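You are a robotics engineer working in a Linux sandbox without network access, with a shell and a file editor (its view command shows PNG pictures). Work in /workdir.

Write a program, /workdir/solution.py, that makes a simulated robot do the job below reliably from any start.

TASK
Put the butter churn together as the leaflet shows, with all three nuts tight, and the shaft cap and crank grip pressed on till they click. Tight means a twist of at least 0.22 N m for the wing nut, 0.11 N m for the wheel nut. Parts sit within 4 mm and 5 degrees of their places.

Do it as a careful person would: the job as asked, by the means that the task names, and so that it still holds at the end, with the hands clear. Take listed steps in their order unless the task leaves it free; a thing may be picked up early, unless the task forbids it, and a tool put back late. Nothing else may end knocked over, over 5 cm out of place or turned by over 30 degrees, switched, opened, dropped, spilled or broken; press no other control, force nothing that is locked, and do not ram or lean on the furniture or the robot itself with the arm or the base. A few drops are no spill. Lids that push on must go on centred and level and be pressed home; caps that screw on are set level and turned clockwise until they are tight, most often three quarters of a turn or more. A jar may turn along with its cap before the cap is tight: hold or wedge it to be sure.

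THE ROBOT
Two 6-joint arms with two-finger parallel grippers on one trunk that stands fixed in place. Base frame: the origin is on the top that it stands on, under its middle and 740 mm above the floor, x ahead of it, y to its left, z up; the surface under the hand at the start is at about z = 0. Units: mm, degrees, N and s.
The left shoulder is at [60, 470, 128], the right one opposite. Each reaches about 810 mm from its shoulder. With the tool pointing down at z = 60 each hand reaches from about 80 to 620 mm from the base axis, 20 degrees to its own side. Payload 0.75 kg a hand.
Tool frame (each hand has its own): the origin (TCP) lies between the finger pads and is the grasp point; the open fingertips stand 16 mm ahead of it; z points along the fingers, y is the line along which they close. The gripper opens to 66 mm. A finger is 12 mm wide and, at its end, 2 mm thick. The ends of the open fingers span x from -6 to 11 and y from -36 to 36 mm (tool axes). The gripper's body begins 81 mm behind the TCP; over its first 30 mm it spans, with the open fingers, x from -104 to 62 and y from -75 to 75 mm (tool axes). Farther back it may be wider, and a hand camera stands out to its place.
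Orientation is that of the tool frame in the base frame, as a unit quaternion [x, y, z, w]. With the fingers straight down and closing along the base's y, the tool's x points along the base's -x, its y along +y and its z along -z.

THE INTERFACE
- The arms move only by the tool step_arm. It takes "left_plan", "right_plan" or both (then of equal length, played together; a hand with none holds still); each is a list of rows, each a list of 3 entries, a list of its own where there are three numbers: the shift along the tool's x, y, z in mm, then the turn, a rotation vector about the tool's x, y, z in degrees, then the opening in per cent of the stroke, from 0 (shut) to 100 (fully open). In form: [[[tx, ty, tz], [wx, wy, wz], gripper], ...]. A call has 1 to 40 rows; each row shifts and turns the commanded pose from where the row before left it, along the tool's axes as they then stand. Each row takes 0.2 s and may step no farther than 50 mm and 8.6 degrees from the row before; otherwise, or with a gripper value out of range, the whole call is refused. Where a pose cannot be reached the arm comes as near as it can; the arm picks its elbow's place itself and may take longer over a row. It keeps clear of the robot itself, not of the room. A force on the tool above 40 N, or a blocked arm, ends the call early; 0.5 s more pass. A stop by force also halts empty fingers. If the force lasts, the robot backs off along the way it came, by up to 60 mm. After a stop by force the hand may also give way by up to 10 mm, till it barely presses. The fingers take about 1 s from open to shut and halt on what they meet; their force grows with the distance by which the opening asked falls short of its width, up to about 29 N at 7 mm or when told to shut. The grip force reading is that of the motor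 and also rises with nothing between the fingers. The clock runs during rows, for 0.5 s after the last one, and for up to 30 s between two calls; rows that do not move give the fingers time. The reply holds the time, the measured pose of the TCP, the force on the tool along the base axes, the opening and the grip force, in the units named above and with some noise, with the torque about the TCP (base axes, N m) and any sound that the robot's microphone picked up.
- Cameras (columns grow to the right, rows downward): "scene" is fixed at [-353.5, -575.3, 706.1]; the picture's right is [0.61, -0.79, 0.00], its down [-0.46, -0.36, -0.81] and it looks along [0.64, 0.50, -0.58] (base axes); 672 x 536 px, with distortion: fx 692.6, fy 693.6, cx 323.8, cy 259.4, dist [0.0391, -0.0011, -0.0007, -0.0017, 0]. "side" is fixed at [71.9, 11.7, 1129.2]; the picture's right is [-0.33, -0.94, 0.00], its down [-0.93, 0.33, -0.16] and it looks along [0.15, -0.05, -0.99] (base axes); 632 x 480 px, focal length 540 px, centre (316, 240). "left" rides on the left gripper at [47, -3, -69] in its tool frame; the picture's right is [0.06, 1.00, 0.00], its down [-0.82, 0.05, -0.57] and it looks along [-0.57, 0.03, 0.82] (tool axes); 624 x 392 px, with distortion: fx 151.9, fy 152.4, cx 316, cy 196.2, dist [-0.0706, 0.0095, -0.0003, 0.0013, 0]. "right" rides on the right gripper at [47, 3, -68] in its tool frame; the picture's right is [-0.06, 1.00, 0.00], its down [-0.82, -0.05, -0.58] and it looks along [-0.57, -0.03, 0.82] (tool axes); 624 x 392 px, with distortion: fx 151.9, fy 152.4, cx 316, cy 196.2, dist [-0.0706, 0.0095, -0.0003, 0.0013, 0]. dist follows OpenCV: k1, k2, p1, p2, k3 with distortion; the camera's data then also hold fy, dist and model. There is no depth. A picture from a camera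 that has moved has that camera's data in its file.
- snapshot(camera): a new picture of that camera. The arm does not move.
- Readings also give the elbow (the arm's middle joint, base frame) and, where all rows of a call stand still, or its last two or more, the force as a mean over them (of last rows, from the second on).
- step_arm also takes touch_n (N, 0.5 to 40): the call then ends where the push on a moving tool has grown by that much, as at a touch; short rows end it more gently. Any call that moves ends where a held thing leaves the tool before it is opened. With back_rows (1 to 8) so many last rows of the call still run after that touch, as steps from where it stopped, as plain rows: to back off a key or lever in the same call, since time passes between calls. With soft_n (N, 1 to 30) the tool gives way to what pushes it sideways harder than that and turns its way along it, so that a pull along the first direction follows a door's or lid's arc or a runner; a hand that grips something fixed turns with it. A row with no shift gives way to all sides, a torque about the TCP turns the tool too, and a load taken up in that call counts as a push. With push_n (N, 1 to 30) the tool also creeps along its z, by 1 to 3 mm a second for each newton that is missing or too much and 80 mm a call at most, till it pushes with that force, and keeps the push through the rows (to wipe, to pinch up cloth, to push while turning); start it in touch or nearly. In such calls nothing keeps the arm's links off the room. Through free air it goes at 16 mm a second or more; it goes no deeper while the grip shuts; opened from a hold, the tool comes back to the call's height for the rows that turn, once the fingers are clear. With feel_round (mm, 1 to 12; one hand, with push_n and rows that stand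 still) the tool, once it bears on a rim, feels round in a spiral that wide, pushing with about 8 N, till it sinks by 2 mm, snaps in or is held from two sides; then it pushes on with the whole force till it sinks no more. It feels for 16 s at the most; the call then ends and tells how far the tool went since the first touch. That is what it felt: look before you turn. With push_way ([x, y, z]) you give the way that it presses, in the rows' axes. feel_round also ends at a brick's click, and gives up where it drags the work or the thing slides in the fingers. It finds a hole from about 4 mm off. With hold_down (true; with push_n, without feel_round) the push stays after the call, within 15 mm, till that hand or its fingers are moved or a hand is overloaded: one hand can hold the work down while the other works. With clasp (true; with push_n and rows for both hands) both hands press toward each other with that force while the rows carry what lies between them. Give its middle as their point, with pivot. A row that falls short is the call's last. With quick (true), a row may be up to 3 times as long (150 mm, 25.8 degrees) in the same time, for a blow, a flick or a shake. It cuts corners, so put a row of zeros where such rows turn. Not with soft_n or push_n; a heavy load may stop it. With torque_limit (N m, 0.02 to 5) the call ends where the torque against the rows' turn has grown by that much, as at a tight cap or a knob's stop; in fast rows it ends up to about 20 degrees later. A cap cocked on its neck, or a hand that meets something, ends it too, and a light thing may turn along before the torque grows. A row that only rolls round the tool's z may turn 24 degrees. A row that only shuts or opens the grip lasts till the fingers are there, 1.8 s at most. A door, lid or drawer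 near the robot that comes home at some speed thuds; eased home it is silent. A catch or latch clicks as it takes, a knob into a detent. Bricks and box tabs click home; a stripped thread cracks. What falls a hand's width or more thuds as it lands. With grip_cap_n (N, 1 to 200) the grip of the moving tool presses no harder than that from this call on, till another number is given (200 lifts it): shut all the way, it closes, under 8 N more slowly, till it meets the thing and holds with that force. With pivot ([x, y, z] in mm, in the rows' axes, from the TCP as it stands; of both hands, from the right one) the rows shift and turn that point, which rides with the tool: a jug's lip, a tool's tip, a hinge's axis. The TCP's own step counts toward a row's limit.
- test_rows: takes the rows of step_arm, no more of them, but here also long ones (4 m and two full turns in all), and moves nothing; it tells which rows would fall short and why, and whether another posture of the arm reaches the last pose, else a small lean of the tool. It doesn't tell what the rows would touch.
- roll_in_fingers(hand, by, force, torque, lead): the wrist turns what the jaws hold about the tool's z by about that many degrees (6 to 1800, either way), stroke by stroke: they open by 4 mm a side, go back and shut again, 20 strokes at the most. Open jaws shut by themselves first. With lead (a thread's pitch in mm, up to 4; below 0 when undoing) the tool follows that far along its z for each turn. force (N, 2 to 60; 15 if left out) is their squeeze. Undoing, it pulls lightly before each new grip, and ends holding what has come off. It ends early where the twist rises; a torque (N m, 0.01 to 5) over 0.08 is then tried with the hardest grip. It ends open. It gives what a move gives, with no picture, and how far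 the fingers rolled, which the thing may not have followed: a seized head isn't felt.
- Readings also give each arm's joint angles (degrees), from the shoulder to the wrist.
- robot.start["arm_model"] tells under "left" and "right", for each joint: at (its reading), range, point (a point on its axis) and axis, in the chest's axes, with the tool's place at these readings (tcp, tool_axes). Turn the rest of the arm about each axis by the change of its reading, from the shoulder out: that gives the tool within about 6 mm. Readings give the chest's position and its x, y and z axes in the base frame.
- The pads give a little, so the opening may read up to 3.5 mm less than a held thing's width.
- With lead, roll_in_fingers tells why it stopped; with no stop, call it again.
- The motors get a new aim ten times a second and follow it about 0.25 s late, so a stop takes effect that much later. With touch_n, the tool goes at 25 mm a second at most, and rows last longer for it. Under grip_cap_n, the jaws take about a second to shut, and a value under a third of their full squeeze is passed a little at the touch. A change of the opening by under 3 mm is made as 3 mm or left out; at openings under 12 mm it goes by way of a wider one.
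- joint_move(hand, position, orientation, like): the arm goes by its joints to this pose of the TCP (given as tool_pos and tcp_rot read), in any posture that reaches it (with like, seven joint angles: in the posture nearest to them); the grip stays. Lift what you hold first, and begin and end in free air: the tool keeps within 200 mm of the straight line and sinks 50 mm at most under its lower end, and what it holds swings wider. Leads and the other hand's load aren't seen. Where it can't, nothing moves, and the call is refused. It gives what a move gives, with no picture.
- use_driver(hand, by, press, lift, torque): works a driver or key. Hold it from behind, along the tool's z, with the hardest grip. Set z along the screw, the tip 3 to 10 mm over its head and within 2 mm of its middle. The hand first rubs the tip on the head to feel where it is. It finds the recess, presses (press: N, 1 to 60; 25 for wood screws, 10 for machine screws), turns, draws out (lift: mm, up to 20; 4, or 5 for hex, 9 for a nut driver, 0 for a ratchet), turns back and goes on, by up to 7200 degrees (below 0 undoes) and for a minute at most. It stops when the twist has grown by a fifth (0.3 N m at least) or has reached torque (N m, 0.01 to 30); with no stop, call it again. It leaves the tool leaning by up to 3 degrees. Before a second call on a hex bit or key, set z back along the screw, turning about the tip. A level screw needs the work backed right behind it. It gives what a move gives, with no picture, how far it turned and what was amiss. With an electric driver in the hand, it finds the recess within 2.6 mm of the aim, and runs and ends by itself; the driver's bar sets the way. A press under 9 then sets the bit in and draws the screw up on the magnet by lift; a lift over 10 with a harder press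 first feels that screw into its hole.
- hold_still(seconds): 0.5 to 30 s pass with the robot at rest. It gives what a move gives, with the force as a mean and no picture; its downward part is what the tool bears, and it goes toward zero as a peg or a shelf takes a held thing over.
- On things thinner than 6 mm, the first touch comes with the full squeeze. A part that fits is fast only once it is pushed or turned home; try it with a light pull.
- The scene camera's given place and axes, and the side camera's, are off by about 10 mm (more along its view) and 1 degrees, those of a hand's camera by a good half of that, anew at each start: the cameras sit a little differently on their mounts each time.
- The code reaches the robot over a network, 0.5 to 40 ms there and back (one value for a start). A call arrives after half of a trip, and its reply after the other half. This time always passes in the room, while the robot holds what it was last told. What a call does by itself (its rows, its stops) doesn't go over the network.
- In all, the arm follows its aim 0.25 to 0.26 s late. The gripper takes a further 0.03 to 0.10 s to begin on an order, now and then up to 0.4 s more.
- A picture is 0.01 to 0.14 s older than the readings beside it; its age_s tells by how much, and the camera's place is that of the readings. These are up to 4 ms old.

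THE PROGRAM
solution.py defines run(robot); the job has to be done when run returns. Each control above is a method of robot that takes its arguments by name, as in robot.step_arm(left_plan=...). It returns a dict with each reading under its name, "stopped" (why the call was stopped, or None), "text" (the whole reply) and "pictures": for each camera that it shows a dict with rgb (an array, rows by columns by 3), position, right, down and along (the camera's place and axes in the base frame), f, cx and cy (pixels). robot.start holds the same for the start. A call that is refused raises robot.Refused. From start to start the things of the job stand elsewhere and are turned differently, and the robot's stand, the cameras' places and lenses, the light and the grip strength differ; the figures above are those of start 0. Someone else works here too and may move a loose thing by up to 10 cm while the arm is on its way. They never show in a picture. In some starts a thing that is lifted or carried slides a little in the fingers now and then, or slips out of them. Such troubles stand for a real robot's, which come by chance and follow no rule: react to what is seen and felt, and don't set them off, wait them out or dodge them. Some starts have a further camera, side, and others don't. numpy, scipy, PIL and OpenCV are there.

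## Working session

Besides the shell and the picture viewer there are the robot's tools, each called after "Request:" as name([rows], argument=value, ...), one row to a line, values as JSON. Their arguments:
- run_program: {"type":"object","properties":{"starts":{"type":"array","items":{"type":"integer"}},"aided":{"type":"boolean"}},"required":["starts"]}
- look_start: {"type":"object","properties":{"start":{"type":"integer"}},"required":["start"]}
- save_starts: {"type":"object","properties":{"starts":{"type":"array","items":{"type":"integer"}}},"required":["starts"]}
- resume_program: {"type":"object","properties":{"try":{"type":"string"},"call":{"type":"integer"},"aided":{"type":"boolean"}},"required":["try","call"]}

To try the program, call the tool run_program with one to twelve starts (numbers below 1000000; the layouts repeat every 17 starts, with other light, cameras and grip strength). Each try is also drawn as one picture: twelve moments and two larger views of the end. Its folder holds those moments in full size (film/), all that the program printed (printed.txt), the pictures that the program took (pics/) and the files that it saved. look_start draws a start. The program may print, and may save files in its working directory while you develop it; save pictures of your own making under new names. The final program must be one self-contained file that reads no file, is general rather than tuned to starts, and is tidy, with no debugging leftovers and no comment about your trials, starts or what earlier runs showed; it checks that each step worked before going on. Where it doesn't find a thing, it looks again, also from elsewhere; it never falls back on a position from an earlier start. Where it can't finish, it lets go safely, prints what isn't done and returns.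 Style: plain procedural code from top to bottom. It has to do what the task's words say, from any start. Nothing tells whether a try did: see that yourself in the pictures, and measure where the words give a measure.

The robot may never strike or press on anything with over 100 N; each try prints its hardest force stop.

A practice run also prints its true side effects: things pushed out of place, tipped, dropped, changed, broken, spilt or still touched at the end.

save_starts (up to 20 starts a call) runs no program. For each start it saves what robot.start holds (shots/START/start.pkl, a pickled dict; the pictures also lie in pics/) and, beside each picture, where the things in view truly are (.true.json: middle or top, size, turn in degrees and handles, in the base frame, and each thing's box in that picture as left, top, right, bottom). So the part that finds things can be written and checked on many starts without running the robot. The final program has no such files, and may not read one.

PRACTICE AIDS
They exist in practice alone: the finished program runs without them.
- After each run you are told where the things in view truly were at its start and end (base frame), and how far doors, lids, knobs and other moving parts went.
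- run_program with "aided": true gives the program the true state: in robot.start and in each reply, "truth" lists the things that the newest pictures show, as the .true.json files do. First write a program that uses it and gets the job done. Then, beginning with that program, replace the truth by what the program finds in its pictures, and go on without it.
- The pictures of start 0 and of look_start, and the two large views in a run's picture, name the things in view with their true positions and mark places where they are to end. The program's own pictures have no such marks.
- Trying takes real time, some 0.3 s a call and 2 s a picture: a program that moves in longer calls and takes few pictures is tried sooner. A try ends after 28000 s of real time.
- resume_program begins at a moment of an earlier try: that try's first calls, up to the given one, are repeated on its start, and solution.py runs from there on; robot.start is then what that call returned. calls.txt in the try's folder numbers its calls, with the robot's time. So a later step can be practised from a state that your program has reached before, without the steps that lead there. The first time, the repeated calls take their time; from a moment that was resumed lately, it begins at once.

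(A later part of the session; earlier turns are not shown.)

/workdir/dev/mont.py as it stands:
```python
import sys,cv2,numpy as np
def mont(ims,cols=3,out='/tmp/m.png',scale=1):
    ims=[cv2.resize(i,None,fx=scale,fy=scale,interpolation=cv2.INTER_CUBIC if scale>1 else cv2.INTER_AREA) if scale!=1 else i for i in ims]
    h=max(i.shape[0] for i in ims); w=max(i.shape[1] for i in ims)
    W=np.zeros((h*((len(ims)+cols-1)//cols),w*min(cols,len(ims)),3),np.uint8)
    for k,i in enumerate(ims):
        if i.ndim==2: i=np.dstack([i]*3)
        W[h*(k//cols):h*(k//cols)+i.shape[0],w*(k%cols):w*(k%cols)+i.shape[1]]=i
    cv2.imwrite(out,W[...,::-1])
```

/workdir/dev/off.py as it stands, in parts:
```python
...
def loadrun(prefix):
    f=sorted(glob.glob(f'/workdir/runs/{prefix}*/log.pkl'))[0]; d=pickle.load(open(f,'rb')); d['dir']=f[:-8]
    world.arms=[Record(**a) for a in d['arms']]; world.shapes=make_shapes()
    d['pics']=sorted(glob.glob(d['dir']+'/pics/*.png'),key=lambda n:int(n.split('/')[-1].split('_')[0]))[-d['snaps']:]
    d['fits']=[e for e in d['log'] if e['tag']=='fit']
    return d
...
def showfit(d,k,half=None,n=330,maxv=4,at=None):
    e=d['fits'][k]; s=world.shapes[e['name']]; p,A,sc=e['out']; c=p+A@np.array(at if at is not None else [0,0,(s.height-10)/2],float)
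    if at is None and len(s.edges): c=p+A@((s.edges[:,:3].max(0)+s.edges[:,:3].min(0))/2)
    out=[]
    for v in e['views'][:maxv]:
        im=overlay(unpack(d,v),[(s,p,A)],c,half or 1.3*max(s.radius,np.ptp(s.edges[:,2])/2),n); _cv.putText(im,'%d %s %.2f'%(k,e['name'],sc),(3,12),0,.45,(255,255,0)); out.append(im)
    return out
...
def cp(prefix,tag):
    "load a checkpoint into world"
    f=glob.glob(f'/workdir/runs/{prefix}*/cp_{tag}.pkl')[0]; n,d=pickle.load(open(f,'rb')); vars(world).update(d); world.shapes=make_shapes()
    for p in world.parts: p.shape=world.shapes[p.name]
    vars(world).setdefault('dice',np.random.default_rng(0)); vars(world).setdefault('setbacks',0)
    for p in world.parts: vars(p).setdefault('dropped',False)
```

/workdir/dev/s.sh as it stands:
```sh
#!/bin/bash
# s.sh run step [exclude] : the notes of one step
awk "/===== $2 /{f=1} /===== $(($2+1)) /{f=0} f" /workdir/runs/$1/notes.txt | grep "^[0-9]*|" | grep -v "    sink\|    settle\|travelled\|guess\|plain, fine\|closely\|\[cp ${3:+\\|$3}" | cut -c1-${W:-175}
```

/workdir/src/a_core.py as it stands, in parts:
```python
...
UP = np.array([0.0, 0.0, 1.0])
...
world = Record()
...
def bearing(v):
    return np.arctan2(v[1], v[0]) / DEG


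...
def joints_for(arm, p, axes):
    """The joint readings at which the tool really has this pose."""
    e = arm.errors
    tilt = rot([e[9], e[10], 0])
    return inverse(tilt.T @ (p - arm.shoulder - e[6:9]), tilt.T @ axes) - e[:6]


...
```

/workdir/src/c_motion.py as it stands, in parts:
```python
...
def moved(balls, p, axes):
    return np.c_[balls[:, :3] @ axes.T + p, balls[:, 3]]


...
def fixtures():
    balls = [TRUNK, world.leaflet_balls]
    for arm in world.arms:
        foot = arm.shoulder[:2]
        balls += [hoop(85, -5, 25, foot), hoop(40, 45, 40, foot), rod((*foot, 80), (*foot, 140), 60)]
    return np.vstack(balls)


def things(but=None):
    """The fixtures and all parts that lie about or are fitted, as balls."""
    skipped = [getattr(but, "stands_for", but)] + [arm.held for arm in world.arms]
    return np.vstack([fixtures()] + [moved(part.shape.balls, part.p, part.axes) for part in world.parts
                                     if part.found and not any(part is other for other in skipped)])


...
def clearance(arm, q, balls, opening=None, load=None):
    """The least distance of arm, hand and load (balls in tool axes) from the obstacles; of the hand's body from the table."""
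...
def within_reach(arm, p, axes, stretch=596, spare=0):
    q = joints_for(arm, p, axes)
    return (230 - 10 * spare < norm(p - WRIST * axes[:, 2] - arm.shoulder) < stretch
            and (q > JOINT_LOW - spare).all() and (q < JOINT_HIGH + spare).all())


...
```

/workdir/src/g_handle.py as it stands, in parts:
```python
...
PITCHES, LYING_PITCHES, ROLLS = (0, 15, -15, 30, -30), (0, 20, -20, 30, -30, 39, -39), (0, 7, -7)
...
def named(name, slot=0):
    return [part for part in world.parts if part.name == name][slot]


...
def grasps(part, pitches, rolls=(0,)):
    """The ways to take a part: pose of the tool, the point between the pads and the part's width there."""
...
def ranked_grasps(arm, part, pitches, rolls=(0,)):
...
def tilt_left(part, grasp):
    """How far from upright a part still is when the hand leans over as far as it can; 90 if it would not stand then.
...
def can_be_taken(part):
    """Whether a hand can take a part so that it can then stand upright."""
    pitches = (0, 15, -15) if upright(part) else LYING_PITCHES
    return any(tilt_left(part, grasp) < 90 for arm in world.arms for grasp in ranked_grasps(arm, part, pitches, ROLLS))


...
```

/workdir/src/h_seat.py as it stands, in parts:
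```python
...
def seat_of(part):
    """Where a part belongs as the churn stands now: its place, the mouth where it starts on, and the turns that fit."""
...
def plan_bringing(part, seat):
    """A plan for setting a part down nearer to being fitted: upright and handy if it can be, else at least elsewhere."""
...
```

```bash
cd /workdir; for s in 73 75 76 77 79 81; do echo "#### $s"; W=120 dev/s.sh 048_start$s 17 | grep -A40 " down \[" | grep "down\|press\|HEARD\|STOP\|seated" | tail -9; done
```

```text
#### 73
1510|342 down [-1.26  0.85 -1.05] [ 1.3 -0.5  1.7]
1521|342 press -0.51 [ 4.  -5.   6.2] 1
1522|342 press -1.31 [ 3.8 -4.6  9.2] 1
1523|342 press -1.61 [ 3.1 -2.5 11.5] 1
1524|342 press -1.71 [ 0.2  0.8 11.6] 1
1525|342 HEARD heard: snap
1525|342 press -2.52 [-0.7  2.5 13.4] 2
1533|345 seated? grip home [-0.   -0.03  0.46] 0.70 high [-0.04  0.07  1.01] 0.72 tilt 0.2 <rel(-24,67) z164.0 y-46.0 t0
#### 75
1616|329 press -1.87 [-0.9  2.6 13.4] 1
1617|329 press -2.55 [ 1.   0.6 18.4] 1
1618|329 press -2.55 [ 4.5 -3.8 26.3] 1
1619|329 press -2.54 [-2.   2.6 21.7] 1
1620|329 press -2.64 [ 3.3 -1.3 28.7] 1
1621|329 press -2.73 [ 0.7  0.8 30.3] 1
1622|329 HEARD heard: snap
1622|329 STOPPED left stopped in row 3 (left hand): the force on the tool passed its limit at 40 N (the readings are fro
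1631|332 seated? grip home [-0.56  0.64  0.25] 0.73 high [-0.58  0.69  0.73] 0.74 tilt 0.1 <rel(-26,-62) z164.0 y-132.0 
#### 76
1723|364 down [-0.05  1.02  0.05] [-1.1  2.   1.3]
1734|364 press -0.18 [ 3.1 -3.3  3.8] 1
1735|364 press -0.85 [-0.1  0.3  2.5] 1
1736|364 press -2.03 [ 1.1 -1.5  7.9] 1
1737|364 press -2.07 [ 1.9 -2.4 10.7] 1
1738|364 press -2.45 [ 2.8 -2.6 13.2] 1
1739|364 HEARD heard: snap
1739|364 press -3.07 [ 0.4  0.3 17.4] 2
1748|367 seated? grip home [ 0.25 -0.54  0.14] 0.78 high [ 0.21 -0.49  0.31] 0.78 tilt 0.1 <rel(-28,47) z164.0 y26.0 t0>
#### 77
1673|359 down [-0.06  0.64  0.01] [-1.5  3.4 -2. ]
1685|359 press -0.95 [ 5.1 -4.   4.6] 1
1686|359 press -1.41 [ 1.9 -1.6  3.9] 1
1687|359 press -1.91 [-0.3  2.1  7.2] 1
1688|359 press -2.26 [-2.   3.   7.5] 1
1689|359 press -2.26 [-1.5  1.6 13.3] 1
1690|359 HEARD heard: snap
1690|359 press -3.39 [-1.   0.8 15.1] 2
1698|362 seated? grip home [ 0.04 -0.56  0.28] 0.78 high [-0.01 -0.54  0.59] 0.78 tilt 0.1 <rel(-27,57) z164.0 y5.0 t0>
#### 79
1730|355 down [-0.32  1.9   0.12] [ 1.1 -0.4  3.6]
1738|355 press -0.7 [ 4.1 -2.8  5.3] 1
1739|355 press -1.0 [ 3.4 -4.4  8.5] 1
1740|355 press -1.7 [ 3.3 -3.5 11. ] 1
1741|355 press -1.9 [ 1.8 -1.8 12.1] 1
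1742|355 press -2.1 [ 0.3 -0.9 14.1] 1
1743|355 HEARD heard: snap
1743|355 press -2.5 [-1.2  1.2 18.5] 2
1751|358 seated? grip home [ 0.5  -0.37  0.95] 0.68 high [ 0.51 -0.37  1.1 ] 0.69 tilt 0.7 <rel(-28,48) z164.0 y72.0 t0>
#### 81
1947|345 press -2.43 [-1.8  5.9 10.8] 1
1948|345 press -2.47 [ 2.7 -2.5 19.6] 1
1949|345 press -2.52 [ 2.3 -2.8 22.4] 1
1950|345 press -2.57 [-1.8  5.1 19.4] 1
1951|345 press -2.65 [ 3.6 -3.6 29.9] 1
1952|345 press -2.92 [ 3.2 -1.8 31.5] 1
1953|345 HEARD heard: snap
1953|345 STOPPED left stopped in row 2 (left hand): the force on the tool passed its limit at 40 N (the readings are fro
1962|348 seated? grip home [0.14 0.38 0.28] 0.81 high [-0.17  0.52  0.76] 0.82 tilt 0.5 <rel(30,50) z164.0 y-82.0 t0>
```

```bash
cd /workdir; for s in 74 80 71; do echo "#### $s"; W=260 dev/s.sh 048_start$s 17 | grep -A18 " down \[" | grep "down\|press\|HEARD\|STOP\|seated" | head -19; done; grep -h -B2 -A2 "^14[34][0-9]\b" runs/048_start74/calls.txt | tail -8 | cut -c1-300
```

```text
#### 74
1391|276 set down [-0.53 -1.82 -0.03] [ 2.3  0.3 15.3]
1427|284 down [ 0.18 -2.38 -0.1 ] [-0.1  0.9 -0.8]
1437|284 press -0.7 [ 6.6 -9.1  6.9] 1
1438|284 press -0.71 [ 4.6 -7.2  9.1] 1
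1439|284 press -0.6 [0.  0.2 7.5] 1
1440|284 press -0.67 [ 0.2 -1.4 10.6] 1
1441|284 press -0.95 [ 2.7 -5.8 15.8] 1
1442|284 press -1.0 [-0.3 -1.4 17.5] 1
1443|284 press -1.23 [-0.6 -2.  19.4] 1
1444|284 press -1.33 [  6.  -11.3  28.5] 1
1445|284 press -1.63 [ 0.  -3.3 25.6] 1
1446|284 press -1.78 [ 2.9 -6.4 30.2] 1
1447|284 press -1.91 [ 2.4 -8.2 34.3] 1
1448|284 STOPPED left stopped in row 3 (left hand): the force on the tool passed its limit at 44 N (the readings are from after the stop); the commanded pose is now the measured one [325.48  40.65 229.16] [-1.3  1.9  0.7]
1457|287 seated? grip home [ 0.04 -0.18  0.97] 0.79 high [ 0.03 -0.17  1.68] 0.81 tilt 0.6 <rel(28,58) z165.0 y-48.0 t0>
1469|290 press -0.52 [0.  0.4 3. ] 1
1470|290 press -0.59 [ 1.  -1.9  5.8] 1
1615|322 set down [ 0.27  0.12 -1.32] [-1.2  5.6  3.8]
1662|333 down [ 0.09 -1.62 -0.23] [0.7 0.7 0.4]
#### 80
1598|331 down [1.08 0.82 0.11] [ 1.4 -1.   1.6]
1609|331 press -0.21 [ 2.  -2.1  2.3] 1
1610|331 press -1.09 [-0.5  1.3  4. ] 1
1611|331 press -1.06 [-3.7  3.6  3.7] 1
1612|331 press -1.79 [ 0.3 -0.3  8.3] 1
1613|331 press -2.1 [ 1.6 -2.6 13.7] 1
1614|331 press -2.2 [ 3.8 -4.  16.7] 1
1615|331 press -2.3 [ 2.1 -1.5 18.8] 1
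1616|331 press -2.41 [ 2.8 -3.2 22.8] 1
1617|331 press -2.7 [-2.4  1.7 22.1] 1
1618|331 press -2.8 [-0.4  0.1 25.4] 1
1619|331 press -2.8 [ 6.  -7.4 35.6] 1
1620|331 press -2.89 [ 4.4 -5.5 38.1] 1
1621|331 STOPPED left stopped in row 2 (left hand): the force on the tool passed its limit at 42 N (the readings are from after the stop); the commanded pose is now the measured one [390.96 127.19 227.75] [ 1.5 -0.5  3.4]
1630|334 seated? grip home [ 0.06 -0.06  0.56] 0.81 high [-0.25 -0.08  1.36] 0.83 tilt 0.4 <rel(-28,-57) z165.0 y40.0 t0>
1642|337 press -0.74 [ 9.1 -7.7  8. ] 1
1792|369 set down [-0.01 -0.76 -0.89] [0.3 0.4 1.9]
1836|380 down [0.77 0.56 0.6 ] [ 0.5  1.  -1.1]
1846|380 press -0.42 [ 6.2 -5.8  5.3] 1
#### 71
1542|324 set down [ 0.21 -0.98  0.07] [ 0.6 -1.5 11.4]
1582|332 down [-0.42  1.65 -2.73] [ 6.2 -6.7  3.1]
1592|332 press -2.99 [ 5.5 -5.   1.8] 1
1593|332 press -3.49 [0.3 0.6 0.9] 1
1594|332 press -4.38 [0.3 0.2 3.8] 1
1595|332 press -4.87 [ 4.  -2.2 10.7] 1
1596|332 press -4.67 [ 0.6  0.3 10.3] 1
1597|332 press -5.09 [-0.8  2.6 13. ] 1
1598|332 press -5.18 [ 3.7 -1.4 20.8] 1
1599|332 press -5.23 [ 2.6 -0.2 24.8] 1
1600|332 press -5.34 [ 1.8  2.7 25.9] 1
1601|332 press -5.43 [ 2.9  0.9 32.1] 1
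1602|332 press -5.42 [ 3.1  0.3 35.6] 1
1603|332 STOPPED left stopped in row 2 (left hand): the force on the tool passed its limit at 40 N (the readings are from after the stop); the commanded pose is now the measured one [326.   145.98 223.07] [-0.9  1.2  0.7]
1613|335 seated? grip home [-0.55 -0.94 -1.76] 0.70 high [-0.63 -0.86  1.1 ] 0.54 tilt 0.3 <rel(4,-78) z161.0 y-53.0 t0>
1625|338 press -2.09 [ 5.6 -5.6  4. ] 1
1626|338 press -2.58 [ 5.4 -5.5  6.9] 1
1783|370 set down [ 1.37 -3.    2.88] [-0.8  0.6 16.4]
1824|381 down [ 0.17 -0.12 -0.71] [-2.5  3.1 -1.6]
1444 2587.3 s step_arm
1445 2588.4 s step_arm
1446 2589.6 s step_arm
1447 2590.7 s step_arm
1448 2591.7 s step_arm
1449 2593.0 s step_arm
1450 2594.5 s step_arm
1451 2599.6 s step_arm
```

```bash
cd /workdir; grep -h "pin \| wheel -\?[0-9]" runs/048_start71/notes.txt | cut -c1-150; echo; grep -h "pin " runs/04[678]_start*/notes.txt | awk '{print $3}' | sort -n | uniq -c | tr '\n' ';'; echo; W=200 dev/s.sh 048_start78 8 | head -8;  W=200 dev/s.sh 048_start85 17 | head -8; W=200 dev/s.sh 048_start70 13 | head -14; grep "'cap'" runs/048_start70/notes.txt | head -1 | grep -o "('cap'[^)]*)"; grep "guess cap" runs/048_start70/notes.txt | head -12
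```

```text
1241|262 pin 0 [0.08 0.09 0.56]
1241|262 examine wheel 2 [ 184.97 -214.84    0.  ] [0. 0. 1.] -62.27 0.47 <at(183,-215) z0.0 y-62.0 t0>
1254|266 in place wheel 0.88 171 <rel(-136,286) z28.0 y-68.0 t0>
1256|267 in place wheel 0.72 171 <rel(140,111) z26.0 y-66.0 t0>
1275|270 pin 0 [0.06 0.1  0.48]
1275|270 examine wheel 2 [101.93 100.02   0.  ] [0. 0. 1.] -66.37 0.52 <at(100,101) z0.0 y-66.0 t0>
1287|273 SLIP wheel 0.0 [101.32  98.15  52.37] base [280.2   84.29   0.  ] <at(100,102) z0.0 y-73.0 t0>
1314|284 pin 0 [0.07 0.14 0.46]
1314|284 examine wheel 2 [101.33 104.25   0.  ] [0. 0. 1.] -73.03 0.42 <at(99,106) z0.0 y-73.0 t0>
1328|288 in place wheel 0.70 134 <rel(147,106) z25.0 y-80.0 t1>
1332|289 in place wheel 0.67 134 <rel(-0,-51) z187.0 y-56.0 t0>
1507|317 pin 9 [0.07 0.08 0.09]
1507|317 wheel 56.27 0.34 <rel(-0,-52) z151.0 y-56.0 t0>
1794|374 pin -10 [0.07 0.08 0.23]
1794|374 wheel -51.0 0.32 <rel(-0,-51) z151.0 y-51.0 t0>

      1 -10;      2 -2;      7 -1;     84 0;      8 1;      1 3;      1 9;
548|150 ===== 8 the wing nut clock 996 cpu 67
552|152 examine wing nut 2 [387.65 113.78   7.8 ] [0.98 0.17 0.  ] 99.95 0.65 <at(473,-93) z0.0 y156.0 t90; at(396,113) z0.0 y100.0 t90>
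552|152 TROUBLE the wing nut cannot be taken
559|155 churn lid 3 [0.6  0.52 0.  ] -0.27 0.67
559|155 shaft [ 0.82 -0.51 17.  ] [0. 0. 1.] -32.92 0.47 <rel(1,1) z17.0 y-121.0 t0>
563|157 examine wing nut 2 [387.89 113.78   7.8 ] [0.98 0.17 0.  ] 99.97 0.69 <at(473,-93) z0.0 y156.0 t90; at(396,113) z0.0 y100.0 t90>
563|157 TROUBLE the wing nut cannot be taken
569|160 churn lid 3 [-0.72  0.17  0.  ] 0.11 0.71
1600|330 ===== 17 the grip clock 2794 cpu 159
1605|332 examine grip 2 [380.45 159.12   7.5 ] [0.83 0.55 0.07] 33.4 0.68 <at(398,176) z-6.0 y127.0 t85>
1605|332 TROUBLE the grip cannot be taken
1611|335 churn lid 3 [-1.54  0.45  0.  ] 0.88 0.52
1615|337 examine grip 2 [380.31 158.69   7.5 ] [0.83 0.55 0.07] 33.22 0.51 <at(398,176) z-6.0 y127.0 t85>
1615|337 TROUBLE the grip cannot be taken
1621|340 churn lid 3 [ 1.81 -0.13  0.  ] -1.17 0.60
1625|342 examine grip 2 [379.99 159.18   7.5 ] [0.84 0.54 0.07] 32.72 0.53 <at(398,176) z-6.0 y127.0 t85>
1423|347 ===== 13 the cap clock 2704 cpu 185
1427|349 examine cap 2 [ 367.52 -130.71    0.  ] [0. 0. 1.] 0.0 0.26 <at(285,-336) z0.0 y115.0 t0>
1447|357 examine cap 2 [ 368.28 -133.38    0.  ] [0. 0. 1.] 0.0 0.23 <at(285,-336) z0.0 y115.0 t0>
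1465|365 examine cap 2 [462.51 -91.12   0.  ] [0. 0. 1.] 0.0 0.15 <at(285,-336) z0.0 y115.0 t0>
1465|365 TROUBLE the cap cannot be made out
1471|368 churn lid 3 [-0.27 -0.23  0.  ] 0.49 0.57
1471|368 pinion 45.89 0.35 <rel(-0,-1) z151.0 y47.0 t0>
1490|376 examine cap 2 [ 371.65 -136.03    0.  ] [0. 0. 1.] 0.0 0.22 <at(285,-336) z0.0 y115.0 t0>
1509|384 examine cap 2 [456.97 -85.82   0.  ] [0. 0. 1.] 0.0 0.11 <at(285,-336) z0.0 y115.0 t0>
1528|392 examine cap 2 [ 367.86 -135.26    0.  ] [0. 0. 1.] 0.0 0.13 <at(285,-336) z0.0 y115.0 t0>
1528|392 TROUBLE the cap cannot be made out
1534|395 churn lid 3 [-0.35 -0.8   0.  ] 0.14 0.53
1534|395 pinion 46.88 0.34 <rel(-0,-1) z151.0 y47.0 t0>
1553|403 examine cap 2 [462.82 -93.1    0.  ] [0. 0. 1.] 0.0 0.18 <at(285,-336) z0.0 y115.0 t0>
('cap', array([ 366.75, -136.1 ,    0.  ])
83|35 guess cap [ 366.75 -136.1     0.  ] 0.86 0.39 6
1442|355 guess cap [ 367.35 -137.16    0.  ] 0.86 0.44 5
1442|355 guess cap [257.89 124.64   0.  ] 0.59 0.14 3
1442|355 guess cap [ 534.86 -106.2     0.  ] 0.59 0.12 3
1442|355 guess cap [175.65 201.08   0.  ] 0.59 0.25 2
1442|355 guess cap [167.78 252.79   0.  ] 0.58 0.12 1
1442|355 guess cap [459.87 -91.08   0.  ] 0.58 0.26 3
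1442|355 guess cap [277.5   96.06   0.  ] 0.57 0.09 4
1442|355 guess cap [375.47  -4.92   0.  ] 0.57 0.18 4
1461|363 guess cap [ 366.73 -136.58    0.  ] 0.80 0.42 5
1461|363 guess cap [277.76  96.32   0.  ] 0.63 0.11 4
1461|363 guess cap [175.97 215.06   0.  ] 0.61 0.10 2
```

```bash
cd /workdir; W=220 dev/s.sh 048_start78 1 "near, far\|in place\|hold \|hover\|pull " ; echo;  W=220 dev/s.sh 048_start85 1 "near, far\|in place\|hold \|hover\|pull "; grep "'cap'" runs/048_start70/notes.txt | head -1 | grep -o "('wheel nut'[^)]*)"; grep "guess wheel nut" runs/048_start70/notes.txt | head -3; cat dev/off.py
```

```text
169|74 ===== 1 placing the base clock 366 cpu 40
174|76 examine base 2 [302.13  57.09   0.  ] [0. 0. 1.] 90.51 0.70 <at(301,55) z0.0 y-90.0 t0>
174|76 plans [('left', 0.3, 40, 4, []), ('left', 2.4, 30, 10, ['wing nut']), ('left', 2.7, 60, 15, ['wing nut']), ('left', 5.6, 90, 21, ['jar', 'cork', 'wing nut'])]
187|78 pulled True [-1.69 -3.53  0.  ] -2.08 <at(289,86) z0.0 y-81.0 t0>
191|80 examine base 2 [289.79  87.63   0.  ] [0. 0. 1.] 98.65 0.71 <at(289,86) z0.0 y-81.0 t0>
191|80 plans [('left', -0.5, 0, 0, []), ('left', 0.6, 30, 6, []), ('left', 0.9, 60, 11, []), ('left', 2.8, 90, 17, ['jar'])]
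191|80 cramped grip
195|82 examine grip 2 [329.3  287.26   7.5 ] [-0.73 -0.68  0.07] -136.64 0.79 <at(311,269) z-2.0 y43.0 t86>
195|82 shift grip left 0 0 [329.3  287.26   7.5 ] -> [260.  320.    7.5] [0.12 0.99 0.07]
210|84 at grasp [ 0.73 -0.62 -0.27] 0.91
211|84 shut 19.1 20.6
221|87 set down [-0.95 -0.37  0.04] [-0.9  1.5 20.8]
225|88 rests [258.55 321.     7.5 ] 0.94 <at(261,344) z-4.0 y-163.0 t86>

88|38 ===== 1 placing the base clock 158 cpu 38
94|40 examine base 2 [364.71   1.06   0.  ] [0. 0. 1.] 86.4 0.59 <at(366,4) z0.0 y-93.0 t0>
94|40 plans [('left', 4.4, 130, 13, ['seal', 'jar', 'grip']), ('left', 5.5, 30, 19, ['seal', 'jar', 'grip']), ('right', 5.7, 130, 13, ['lid', 'cap']), ('left', 6.0, 120, 34, ['lid', 'seal', 'cap'])]
98|42 examine seal 2 [212.73 154.52   0.  ] [0. 0. 1.] 0.0 0.89 <at(211,155) z0.0 y3.0 t0>
98|42 shift seal left 0 0 [212.73 154.52   0.  ] -> [ 80. 180.   0.] [0. 0. 1.]
108|44 at grasp [-0.54 -1.19 -0.52] 0.89
109|44 shut 9.8 11.6
118|47 set down [-0.33 -0.12  0.11] [ 1.5  0.7 15.9]
122|48 rests [ 78.82 179.84   0.  ] 0.90 <at(76,179) z0.0 y-15.0 t0>
127|50 examine jar 2 [370.47 244.07   0.  ] [0. 0. 1.] 0.0 0.34 <at(367,247) z0.0 y-88.0 t0>
127|50 shift jar left 0 0 [370.47 244.07   0.  ] -> [360. 340.   0.] [0. 0. 1.]
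139|52 at grasp [-0.68 -0.44  0.73] 0.47
140|52 shut 3.9 3
150|55 set down [-0.97 -0.26 -1.03] [-0.6  2.2  4.2]
154|56 rests [358.15 338.94   0.  ] 0.45 <at(353,341) z0.0 y-69.0 t0>
159|58 examine grip 2 [408.89 118.44   7.5 ] [0.11 0.99 0.07] 83.85 0.79 <at(409,146) z-2.0 y-95.0 t86>
169|59 STOPPED left stopped in row 4 (left hand): the held thing left the tool; the commanded pose is now the measured one [331.19 120.7   79.38] [ 2.6 -3.2  0.2]
175|60 pulled True [  4.11 -24.75   0.  ] -9.57 <at(355,27) z0.0 y-85.0 t0>
179|62 examine base 2 [354.53  24.33   0.  ] [0. 0. 1.] 93.88 0.61 <at(355,27) z0.0 y-85.0 t0>
179|62 plans [('left', 1.2, 100, 10, ['grip']), ('left', 1.3, 30, 16, []), ('left', 2.6, 60, 21, ['cap']), ('left', 2.9, 90, 26, ['cap'])]
183|64 examine grip 2 [405.09 121.5    7.5 ] [0.2  0.98 0.07] 78.61 0.58 <at(407,149) z-4.0 y-167.0 t86>
199|66 pulled True [  2.48 -13.95   0.  ] -4.76 <at(320,96) z0.0 y-70.0 t0>
203|68 examine base 2 [321.2   94.16   0.  ] [0. 0. 1.] 109.29 0.60 <at(320,96) z0.0 y-70.0 t0>
203|68 plans [('left', -0.4, 20, 2, []), ('left', 1.7, 30, 7, ['cap']), ('left', 3.0, 60, 12, ['grip', 'cap']), ('left', 3.4, 90, 18, ['grip', 'cap'])]
217|70 pulled True [-0.01 -2.72  0.  ] -0.89 <at(311,111) z0.0 y-68.0 t0>
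221|72 examine base 2 [312.3  108.74   0.  ] [0. 0. 1.] 111.08 0.58 <at(311,111) z0.0 y-68.0 t0>
221|72 plans [('left', -0.5, 0, 0, []), ('left', 1.5, 30, 5, ['cap']), ('left', 1.9, 60, 10, ['cap']), ('left', 2.3, 90, 16, ['cap'])]
221|72 cramped grip
225|74 examine grip 2 [415.01 167.13   7.5 ] [-0.21 -0.97  0.07] -102.35 0.03 <at(398,176) z-6.0 y127.0 t85>
241|82 examine grip 2 [380.14 158.66   7.5 ] [0.83 0.56 0.07] 33.97 0.77 <at(398,176) z-6.0 y127.0 t85>
('wheel nut', array([ 278.39, -336.9 ,    0.  ])
83|35 guess wheel nut [517.95 468.35   0.  ] 0.68 0.06 4
83|35 guess wheel nut [ 324.03 -253.22    0.  ] 0.65 0.06 3
83|35 guess wheel nut [-27.65 -78.26   0.  ] 0.62 0.08 4
"offline loader: exec the src files into this namespace"
import glob,pickle,sys,time,json
sys.path.insert(0,'/workdir/dev')
from mont import mont
for _f in sorted(glob.glob('/workdir/src/[a-y]_*.py')): exec(compile(open(_f).read(),_f,'exec'))
np.set_printoptions(precision=2,suppress=True,linewidth=200)
def start(s): return pickle.load(open(f'/workdir/shots/{s}/start.pkl','rb'))
def boot(s): set_up(Record(start=start(s)))
def armof(h): return world.arms[HANDS.index(h)]
def load(path):
    d=pickle.load(open(f'/workdir/runs/{path}/log.pkl','rb')); set_up(Record(start=d['start']))
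    for e in d['log']:
        if 'view' in e:
            v=Record(**e['view']); v.arm=armof(v.arm); v.arm.errors=e['errors']; place_camera(v); e['v']=v
    return d
def virt(v,c,half=30,n=300,up=UP):
    "virtual pinhole view looking at c; +-half mm at c"
    d=np.array(c,float)-v.eye; d/=norm(d)
    if abs(d@up)>0.97: up=-v.frame[:,1]*-1
    r=np.cross(d,up); r/=norm(r); dn=np.cross(d,r)
    g=np.linspace(-half,half,n); P=c+g[None,:,None]*r+g[:,None,None]*dn
    uv=project(v,P).astype('f4'); im=cv2.remap(v.rgb,uv,None,cv2.INTER_CUBIC)
    def to(X):
        X=np.array(X,float)-v.eye; t=norm(np.array(c)-v.eye)/(X@d)
        return np.stack([(X@r*t+half)/(2*half)*(n-1),(X@dn*t+half)/(2*half)*(n-1)],-1)
    return im,to
def gam(im,g=0.75): return (255*(im/255.)**g).astype('u1')
def overlay(v,items,c,half,n=300,g=0.75):
    im,to=virt(v,c,half,n); im=gam(im,g).copy()
    for shape,p,axes in items:
        P,W=seen_edges(v,shape,p,axes)
        for u in to(P@axes.T+p):
            if 0<=u[0]<n-1 and 0<=u[1]<n-1: im[int(u[1]+.5),int(u[0]+.5)]=(0,255,255); im[int(u[1]+.5)-1,int(u[0]+.5)]=(0,0,255)
    return im
NAMES={'churn base':'base','churn jar':'jar','churn shaft':'shaft','churn paddle':'paddle','seal ring':'seal','churn lid':'lid','small pinion':'pinion','spacer bush':'spacer','crank wheel':'wheel','cork stopper':'cork','wing nut':'wing nut','shaft cap':'cap','wheel nut':'wheel nut','crank grip':'grip'}

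import cv2 as _cv
def loadrun(prefix):
    f=sorted(glob.glob(f'/workdir/runs/{prefix}*/log.pkl'))[0]; d=pickle.load(open(f,'rb')); d['dir']=f[:-8]
    world.arms=[Record(**a) for a in d['arms']]; world.shapes=make_shapes()
    d['pics']=sorted(glob.glob(d['dir']+'/pics/*.png'),key=lambda n:int(n.split('/')[-1].split('_')[0]))[-d['snaps']:]
    d['fits']=[e for e in d['log'] if e['tag']=='fit']
    return d
def unpack(d,v):
    v=Record(**v); v.arm=armof(v.arm); place_camera(v,v.errors); f=d['pics'][v.snap-1]; assert v.arm.name in f,f
    v.rgb=_cv.imread(f)[...,::-1].copy(); return v
def showfit(d,k,half=None,n=330,maxv=4,at=None):
    e=d['fits'][k]; s=world.shapes[e['name']]; p,A,sc=e['out']; c=p+A@np.array(at if at is not None else [0,0,(s.height-10)/2],float)
    if at is None and len(s.edges): c=p+A@((s.edges[:,:3].max(0)+s.edges[:,:3].min(0))/2)
    out=[]
    for v in e['views'][:maxv]:
        im=overlay(unpack(d,v),[(s,p,A)],c,half or 1.3*max(s.radius,np.ptp(s.edges[:,2])/2),n); _cv.putText(im,'%d %s %.2f'%(k,e['name'],sc),(3,12),0,.45,(255,255,0)); out.append(im)
    return out
def runviews(prefix,tags=None):
    d=loadrun(prefix); out=[]
    for e in d['log']:
        if 'view' in e and (tags is None or e['tag'] in tags):
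            v=unpack(d,e['view']); v.tag=e['tag']; out.append(v)
    return d,out

QUIET=[False]
def note(*a):
    if not QUIET[0]: print('  ',*a)
def seen(n): return ''
def cp(prefix,tag):
    "load a checkpoint into world"
    f=glob.glob(f'/workdir/runs/{prefix}*/cp_{tag}.pkl')[0]; n,d=pickle.load(open(f,'rb')); vars(world).update(d); world.shapes=make_shapes()
    for p in world.parts: p.shape=world.shapes[p.name]
    vars(world).setdefault('dice',np.random.default_rng(0)); vars(world).setdefault('setbacks',0)
    for p in world.parts: vars(p).setdefault('dropped',False)
```

```bash
cd /workdir; cat > dev/t70.py <<'E'
exec(open('/workdir/dev/off.py').read())
def why(part,pitches,rolls=(0,)):
    balls=things(but=part)
    for arm in world.arms:
        rows=[]
        for g in grasps(part,pitches,rolls):
            r=within_reach(arm,g.p,g.axes,598) and within_reach(arm,g.p+(g.rise+10)*UP,g.axes,598)
            if not r: continue
            q=joints_for(arm,g.p,g.axes)
            gaps={o.name:clearance(arm,q,moved(o.shape.balls,o.p,o.axes),g.opening) for o in world.parts if o.found and o is not part}
            gaps['fix']=clearance(arm,q,fixtures(),g.opening)
            k=min(gaps,key=gaps.get)
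            rows.append((round(gaps[k],1),k,g.pitch,g.roll,round(bearing(g.axes[:,1])),round(tilt_left(part,g))))
        print(' ',arm.name,len(rows),sorted(rows,reverse=True)[:5])
for run,tags,name in (('048_start85',('s1','s2','s4','s8','s17'),'grip'),('048_start78',('s1','s2','s4','s8'),'wing nut')):
    for t in tags:
        cp(run,t); part=named(name)
        print(run,t,part.p,part.axes[:,2],'base',named('base').p,bearing(named('base').axes[:,0]),can_be_taken(part)); why(part,LYING_PITCHES,ROLLS)
E
python3 dev/t70.py
```

```text
048_start85 s1 [408.98 117.73   7.5 ] [0.1  0.99 0.07] base [365.03   0.76   0.  ] 86.24824603649263 False
  left 42 [(np.float64(-4.0), 'holder', -20, -7, -6, 90), (np.float64(-8.7), 'base', -30, -7, -6, 90), (np.float64(-10.1), 'base', 20, 0, 174, 90), (np.float64(-11.2), 'base', 20, -7, 174, 90), (np.float64(-13.1), 'shaft', 0, 0, -6, 90)]
  right 1 [(np.float64(-29.6), 'base', -39, 7, -6, 90)]
048_start85 s2 [380.14 158.66   7.5 ] [0.83 0.56 0.07] base [312.3  108.74   0.  ] 111.08046747539267 False
  left 42 [(np.float64(1.3), 'holder', -30, -7, -56, 90), (np.float64(0.5), 'holder', -20, 7, -56, 90), (np.float64(0.5), 'holder', -30, 7, -56, 90), (np.float64(-0.1), 'holder', -20, 0, -56, 90), (np.float64(-0.2), 'holder', -30, 0, -56, 90)]
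  right 0 []
048_start85 s4 [380.14 158.66   7.5 ] [0.83 0.56 0.07] base [312.54 109.19   0.  ] 111.10924909650512 False
  left 42 [(np.float64(-2.9), 'holder', 0, -7, 124, 90), (np.float64(-4.6), 'holder', 0, 0, 124, 90), (np.float64(-4.8), 'holder', 0, 7, 124, 90), (np.float64(-5.4), 'holder', 39, 7, -56, 0), (np.float64(-5.4), 'holder', 30, 7, -56, 0)]
  right 0 []
048_start85 s8 [380.14 158.66   7.5 ] [0.83 0.56 0.07] base [312.82 108.62   0.  ] 111.38804945534694 False
  left 42 [(np.float64(-2.9), 'holder', 0, -7, 124, 90), (np.float64(-4.6), 'holder', 0, 0, 124, 90), (np.float64(-4.8), 'holder', 0, 7, 124, 90), (np.float64(-5.4), 'holder', 39, 7, -56, 0), (np.float64(-5.4), 'holder', 30, 7, -56, 0)]
  right 0 []
048_start85 s17 [380.14 158.66   7.5 ] [0.83 0.56 0.07] base [312.08 110.65   0.  ] 111.5673265132377 False
  left 42 [(np.float64(-5.4), 'holder', 39, 7, -56, 0), (np.float64(-5.4), 'holder', -20, -7, 124, 90), (np.float64(-5.4), 'holder', -30, -7, 124, 0), (np.float64(-5.4), 'holder', -39, -7, 124, 0), (np.float64(-5.7), 'holder', 39, 0, -56, 0)]
  right 0 []
048_start78 s1 [388.01 113.57   7.8 ] [ 0.99  0.16 -0.  ] base [301.99  57.23   0.  ] 90.61938251718823 True
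  left 40 [(np.float64(26.1), 'base', 0, 7, 99, 90), (np.float64(24.6), 'base', 20, -7, -81, 24), (np.float64(24.6), 'base', 0, 0, 99, 90), (np.float64(23.2), 'base', 20, 0, -81, 24), (np.float64(23.1), 'shaft', 30, 7, -81, 14)]
  right 2 [(np.float64(-9.2), 'base', 39, 7, 99, 90), (np.float64(-12.1), 'base', -39, -7, -81, 90)]
048_start78 s2 [388.01 113.57   7.8 ] [ 0.99  0.16 -0.  ] base [289.79  87.63   0.  ] 98.64804710422152 True
  left 40 [(np.float64(37.6), 'fix', 0, 7, 99, 90), (np.float64(35.1), 'shaft', 0, 0, 99, 90), (np.float64(32.6), 'cap', 20, -7, -81, 24), (np.float64(31.5), 'cap', 20, 0, -81, 24), (np.float64(23.7), 'base', 20, 7, 99, 90)]
  right 2 [(np.float64(7.4), 'base', 39, 7, 99, 90), (np.float64(1.8), 'base', -39, -7, -81, 90)]
048_start78 s4 [388.01 113.57   7.8 ] [ 0.99  0.16 -0.  ] base [290.35  88.13   0.  ] 98.79136930736797 True
  left 40 [(np.float64(26.4), 'cap', 30, 7, -81, 14), (np.float64(22.9), 'cap', 30, -7, -81, 14), (np.float64(21.3), 'cap', 30, 0, -81, 14), (np.float64(10.8), 'fix', 39, 7, -81, 5), (np.float64(8.9), 'jar', 20, 7, -81, 24)]
  right 2 [(np.float64(-42.5), 'shaft', 39, 7, 99, 90), (np.float64(-43.7), 'shaft', -39, -7, -81, 90)]
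048_start78 s8 [388.01 113.57   7.8 ] [ 0.99  0.16 -0.  ] base [289.77  87.52   0.  ] 98.86012049325106 True
  left 40 [(np.float64(10.8), 'fix', 39, 7, -81, 5), (np.float64(7.5), 'lid', 30, 7, -81, 14), (np.float64(6.4), 'fix', 39, 0, -81, 5), (np.float64(4.9), 'lid', 30, -7, -81, 14), (np.float64(2.7), 'fix', -20, -7, 99, 24)]
  right 2 [(np.float64(-42.5), 'lid', 39, 7, 99, 90), (np.float64(-43.6), 'shaft', -39, -7, -81, 90)]
```

```bash
cd /workdir; cat > dev/t71.py <<'E'
exec(open('/workdir/dev/t70.py').read().split("for run,tags")[0])
cp('048_start78','s8'); part=named('wing nut'); part.p=np.array([387.65,113.78,7.8])
print([(p.name,p.p) for p in world.parts if not p.fitted])
for arm in world.arms: print([(g.pitch,g.roll,tilt_left(part,g),round(g.cost)) for g in ranked_grasps(arm,part,LYING_PITCHES,ROLLS)])
print(can_be_taken(part)); t=time.time(); r=plan_bringing(part,seat_of(part)); print(r and r[1:],time.time()-t)
print(len(world.leaflet_balls), world.leaflet_balls[:3])
E
python3 dev/t71.py; grep "leaflet" runs/048_start78/notes.txt; W=200 dev/s.sh 048_start78 7 | grep "churn\|seated"
```

```text
[('wheel', array([ 327.29, -472.77,    0.  ])), ('cork', array([ 314.04, -150.19,    0.  ])), ('holder', array([398.88, 233.76,   0.  ])), ('grip', array([258.55, 321.  ,   7.5 ])), ('pinion', array([ 518.79, -227.77,    0.  ])), ('wing nut', array([387.65, 113.78,   7.8 ])), ('wing nut', array([470.33, -99.35,   7.79])), ('spacer', array([ 465.74, -181.03,    0.  ])), ('cap', array([465.96, 111.31,   0.  ])), ('wheel nut', array([ 454.46, -229.26,    0.  ]))]
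[(39, 0, np.float64(5.044351246418806), 46), (-20, -7, np.float64(24.04399717753823), 47), (30, 7, np.float64(14.043997235830965), 52), (39, 7, np.float64(5.043997299307222), 52), (30, -7, np.float64(14.044044376047744), 56)]
[]
True
(namespace(p=array([410.26, 118.73,  18.52]), axes=array([[-0.93, -0.15, -0.32],
       [-0.1 ,  0.98, -0.17],
       [ 0.34, -0.13, -0.93]]), point=array([402.91, 116.19,   7.79]), width=36, opening=45, pitch=-20, roll=-7, rise=np.float64(26.810164767664972), in_hand=array([18.02, -0.  , 18.05]), in_hand_axes=array([[ 0.04,  0.34, -0.94],
       [ 0.99, -0.12,  0.  ],
       [-0.11, -0.93, -0.34]]), cost=np.float64(46.51644378218496)), array([320. , 280. ,   3.1]), array([[ 0.49,  0.79, -0.37],
       [-0.87,  0.47, -0.16],
       [ 0.05,  0.4 ,  0.91]])) 1.5920660495758057
238 [[ 537.71 -143.1     0.     22.  ]
 [ 537.71 -115.76    0.     22.  ]
 [ 537.71  -88.43    0.     22.  ]]
24|8 leaflet 396 244 -8 483.77 118.21
88|38 leaflet 325 137 0 515.71 61.9
548|150 churn base 3 [-0.48 -0.62  0.  ] 0.24 0.50
548|150 seated? lid home [ 0.82 -0.5   0.63] 0.69 high [ 0.81 -0.37  0.72] 0.69 tilt 0.3 <rel(1,4) z125.0 y-81.0 t0>
```

```bash
cd /workdir; cat > dev/t71.py <<'E'
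exec(open('/workdir/dev/t70.py').read().split("for run,tags")[0])
d=loadrun('048_start78'); F=[e for e in d['fits'] if e['name']=='wing nut' and e['call']>=548]
cp('048_start78','s8'); part=named('wing nut')
for e in F[:6]:
    part.p,part.axes,s=e['out']; print(e['call'],part.p,part.axes[:,0],part.axes[:,2],round(s,2),can_be_taken(part))
    why(part,LYING_PITCHES,ROLLS)
    for arm in world.arms: print([(g.pitch,g.roll,round(tilt_left(part,g)),round(g.cost)) for g in ranked_grasps(arm,part,LYING_PITCHES,ROLLS)])
    print(bool(plan_bringing(part,seat_of(part))))
E
python3 dev/t71.py 2>&1 | sed 's/np.float64//g'; tail -22 runs/048_start78/notes.txt | cut -c1-150
```

```text
552 [387.65 113.78   7.8 ] [-0.17  0.98  0.04] [0.98 0.17 0.  ] 0.65 True
  left 40 [((11.8), 'fix', 39, 7, -80, 5), ((5.7), 'lid', 30, 7, -80, 14), ((5.6), 'lid', 30, -7, -80, 14), ((5.5), 'fix', 39, 0, -80, 5), ((2.4), 'lid', 30, 0, -80, 14)]
  right 2 [((-44.8), 'lid', 39, 7, 100, 90), ((-45.7), 'lid', -39, -7, -80, 90)]
[(39, 0, 5, 48), (39, 7, 5, 51), (30, 7, 14, 54), (30, -7, 14, 56)]
[]
False
552 [398.79 115.32   7.8 ] [ 0.16 -0.99 -0.05] [-0.99 -0.16  0.  ] 0.2 False
  left 42 [((6.7), 'jar', -20, 7, 99, 90), ((6.5), 'jar', -20, 0, 99, 90), ((6.5), 'jar', -20, -7, 99, 90), ((5.2), 'cap', 39, 7, -81, 90), ((3.3), 'cap', 39, -7, -81, 90)]
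  right 6 [((-39.7), 'shaft', -39, 0, -81, 5), ((-39.8), 'lid', 30, 7, 99, 14), ((-40.2), 'shaft', -39, -7, -81, 5), ((-41.9), 'lid', 39, 7, 99, 5), ((-43.3), 'lid', 39, 0, 99, 5)]
[(39, 7, 90, 61), (39, -7, 90, 68)]
[]
True
563 [387.89 113.78   7.8 ] [-0.17  0.98  0.04] [0.98 0.17 0.  ] 0.69 True
  left 40 [((11.4), 'fix', 39, 7, -80, 5), ((6.0), 'lid', 30, 7, -80, 14), ((5.7), 'lid', 30, -7, -80, 14), ((5.4), 'fix', 39, 0, -80, 5), ((2.4), 'lid', 30, 0, -80, 14)]
  right 2 [((-45.0), 'lid', 39, 7, 100, 90), ((-45.9), 'lid', -39, -7, -80, 90)]
[(39, 0, 5, 48), (39, 7, 5, 51), (30, 7, 14, 54), (30, -7, 14, 56)]
[]
False
563 [398.82 117.11   7.79] [ 0.17 -0.99 -0.04] [-0.99 -0.17  0.  ] 0.22 False
  left 42 [((7.3), 'jar', -20, 7, 100, 90), ((7.0), 'jar', -20, 0, 100, 90), ((6.9), 'jar', -20, -7, 100, 90), ((6.0), 'cap', 39, 7, -80, 90), ((3.2), 'cap', 39, -7, -80, 90)]
  right 5 [((-39.8), 'paddle', -39, 0, -80, 5), ((-40.5), 'lid', 30, 7, 100, 14), ((-41.8), 'shaft', -39, -7, -80, 5), ((-42.9), 'lid', 39, 7, 100, 5), ((-44.1), 'lid', -30, -7, -80, 14)]
[(39, 7, 90, 60), (39, -7, 90, 66)]
[]
True
573 [387.59 114.     7.8 ] [-0.17  0.98  0.05] [0.98 0.17 0.  ] 0.7 True
  left 40 [((11.8), 'fix', 39, 7, -80, 5), ((5.6), 'lid', 30, 7, -80, 14), ((5.6), 'lid', 30, -7, -80, 14), ((5.5), 'fix', 39, 0, -80, 5), ((2.4), 'lid', 30, 0, -80, 14)]
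  right 2 [((-44.7), 'lid', 39, 7, 100, 90), ((-45.6), 'lid', -39, -7, -80, 90)]
[(39, 0, 5, 48), (39, 7, 5, 51), (30, 7, 14, 54), (30, -7, 14, 56)]
[]
False
573 [398.49 117.24   7.8 ] [ 0.18 -0.98  0.03] [-0.98 -0.18  0.  ] 0.22 False
  left 42 [((7.6), 'cap', 39, 7, -80, 90), ((7.1), 'jar', -20, 7, 100, 90), ((6.9), 'jar', -20, -7, 100, 90), ((6.7), 'jar', -20, 0, 100, 90), ((3.1), 'cap', 39, -7, -80, 90)]
  right 3 [((-41.6), 'shaft', -39, -7, -80, 5), ((-43.3), 'shaft', 39, 7, 100, 5), ((-45.2), 'lid', -30, -7, -80, 14)]
[(39, 7, 90, 57), (39, -7, 90, 63)]
[]
True
651|200 shaft [ 0.82 -0.51 17.  ] [0. 0. 1.] -32.53 0.51 <rel(1,1) z17.0 y-121.0 t0>
655|202 closely [0.67] 0.67
655|202 examine wing nut 2 [387.49 114.37   7.81] [ 0.98  0.17 -0.  ] 100.07 0.67 <at(473,-93) z0.0 y156.0 t90; at(396,113) z0.0 y100.0 t90>
655|202 TROUBLE the wing nut cannot be taken
662|205 churn lid 3 [-0.11 -0.19  0.  ] -0.01 0.65
662|205 shaft [ 0.82 -0.51 17.  ] [0. 0. 1.] -32.14 0.52 <rel(1,1) z17.0 y-121.0 t0>
666|207 closely [0.69] 0.69
666|207 examine wing nut 2 [387.7  114.02   7.81] [ 0.99  0.17 -0.  ] 99.78 0.69 <at(473,-93) z0.0 y156.0 t90; at(396,113) z0.0 y100.0 t90>
666|207 TROUBLE the wing nut cannot be taken
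666|207 Traceback (most recent call last):
  File "solution.py", line 2837, in run
    keep_trying(*job)
    ~~~~~~~~~~~^^^^^^
  File "solution.py", line 2678, in keep_trying
    return action(*arguments)
  File "solution.py", line 2637, in fit_part
    arm, part.urged, part.clicks = arm or fetch(part, seat), 0, world.clicks
                                          ~~~~~^^^^^^^^^^^^
  File "solution.py", line 1642, in fetch
    raise Trouble("the %s cannot be taken" % part.name)
<run_path>.Trouble: the wing nut cannot be taken
```

```bash
cd /workdir; cat > dev/t72.py <<'E'
exec(open('/workdir/dev/off.py').read())
d=loadrun('048_start71'); ims=[]
ks=[k for k,e in enumerate(d['fits']) if e['name']=='wheel' and e['call'] in(1507,1794)]
for k in ks[-2:] if len(ks)<3 else [ks[0],ks[-1]]:
    e=d['fits'][k]; print(k,e['call'],e['p0'],bearing(e['axes0'][:,0]),e['out'][0],bearing(e['out'][1][:,0]),e['out'][2]); ims+=showfit(d,k,half=60,n=400)
print([(round(bearing(e['axes0'][:,0])),round(e['out'][2],2)) for e in d['fits'] if e['name']=='crank pin' and e['call']==1507])
mont(ims,3)
E
python3 dev/t72.py; cat dev/mont.py | head -20
```

```text
1517 1507 [315.66 121.08 151.  ] -44.85987601217195 [316.24 121.38 151.  ] -44.98094098925668 0.3382246536607126
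1700 1794 [315.54 121.91 151.  ] 63.69016848965239 [315.44 121.07 151.  ] 61.50455072710857 0.3202902140249137
[(135, 0.01), (146, 0.02), (158, 0.01), (169, 0.01), (-180, 0.02), (-169, 0.02), (-157, 0.01), (-146, -0.02), (-135, -0.01), (-124, 0.06), (-112, -0.01), (-101, -0.03), (-90, 0.0), (-79, 0.04), (-67, 0.06), (-56, 0.06), (-45, 0.06), (-34, 0.01), (-22, 0.06), (-11, 0.04), (0, 0.03), (11, 0.04), (23, 0.0), (34, 0.07), (45, 0.08), (56, 0.09), (68, 0.05), (79, 0.01), (90, 0.0), (101, 0.02), (113, 0.02), (124, 0.02)]
import sys,cv2,numpy as np
def mont(ims,cols=3,out='/tmp/m.png',scale=1):
    ims=[cv2.resize(i,None,fx=scale,fy=scale,interpolation=cv2.INTER_CUBIC if scale>1 else cv2.INTER_AREA) if scale!=1 else i for i in ims]
    h=max(i.shape[0] for i in ims); w=max(i.shape[1] for i in ims)
    W=np.zeros((h*((len(ims)+cols-1)//cols),w*min(cols,len(ims)),3),np.uint8)
    for k,i in enumerate(ims):
        if i.ndim==2: i=np.dstack([i]*3)
        W[h*(k//cols):h*(k//cols)+i.shape[0],w*(k%cols):w*(k%cols)+i.shape[1]]=i
    cv2.imwrite(out,W[...,::-1])
```

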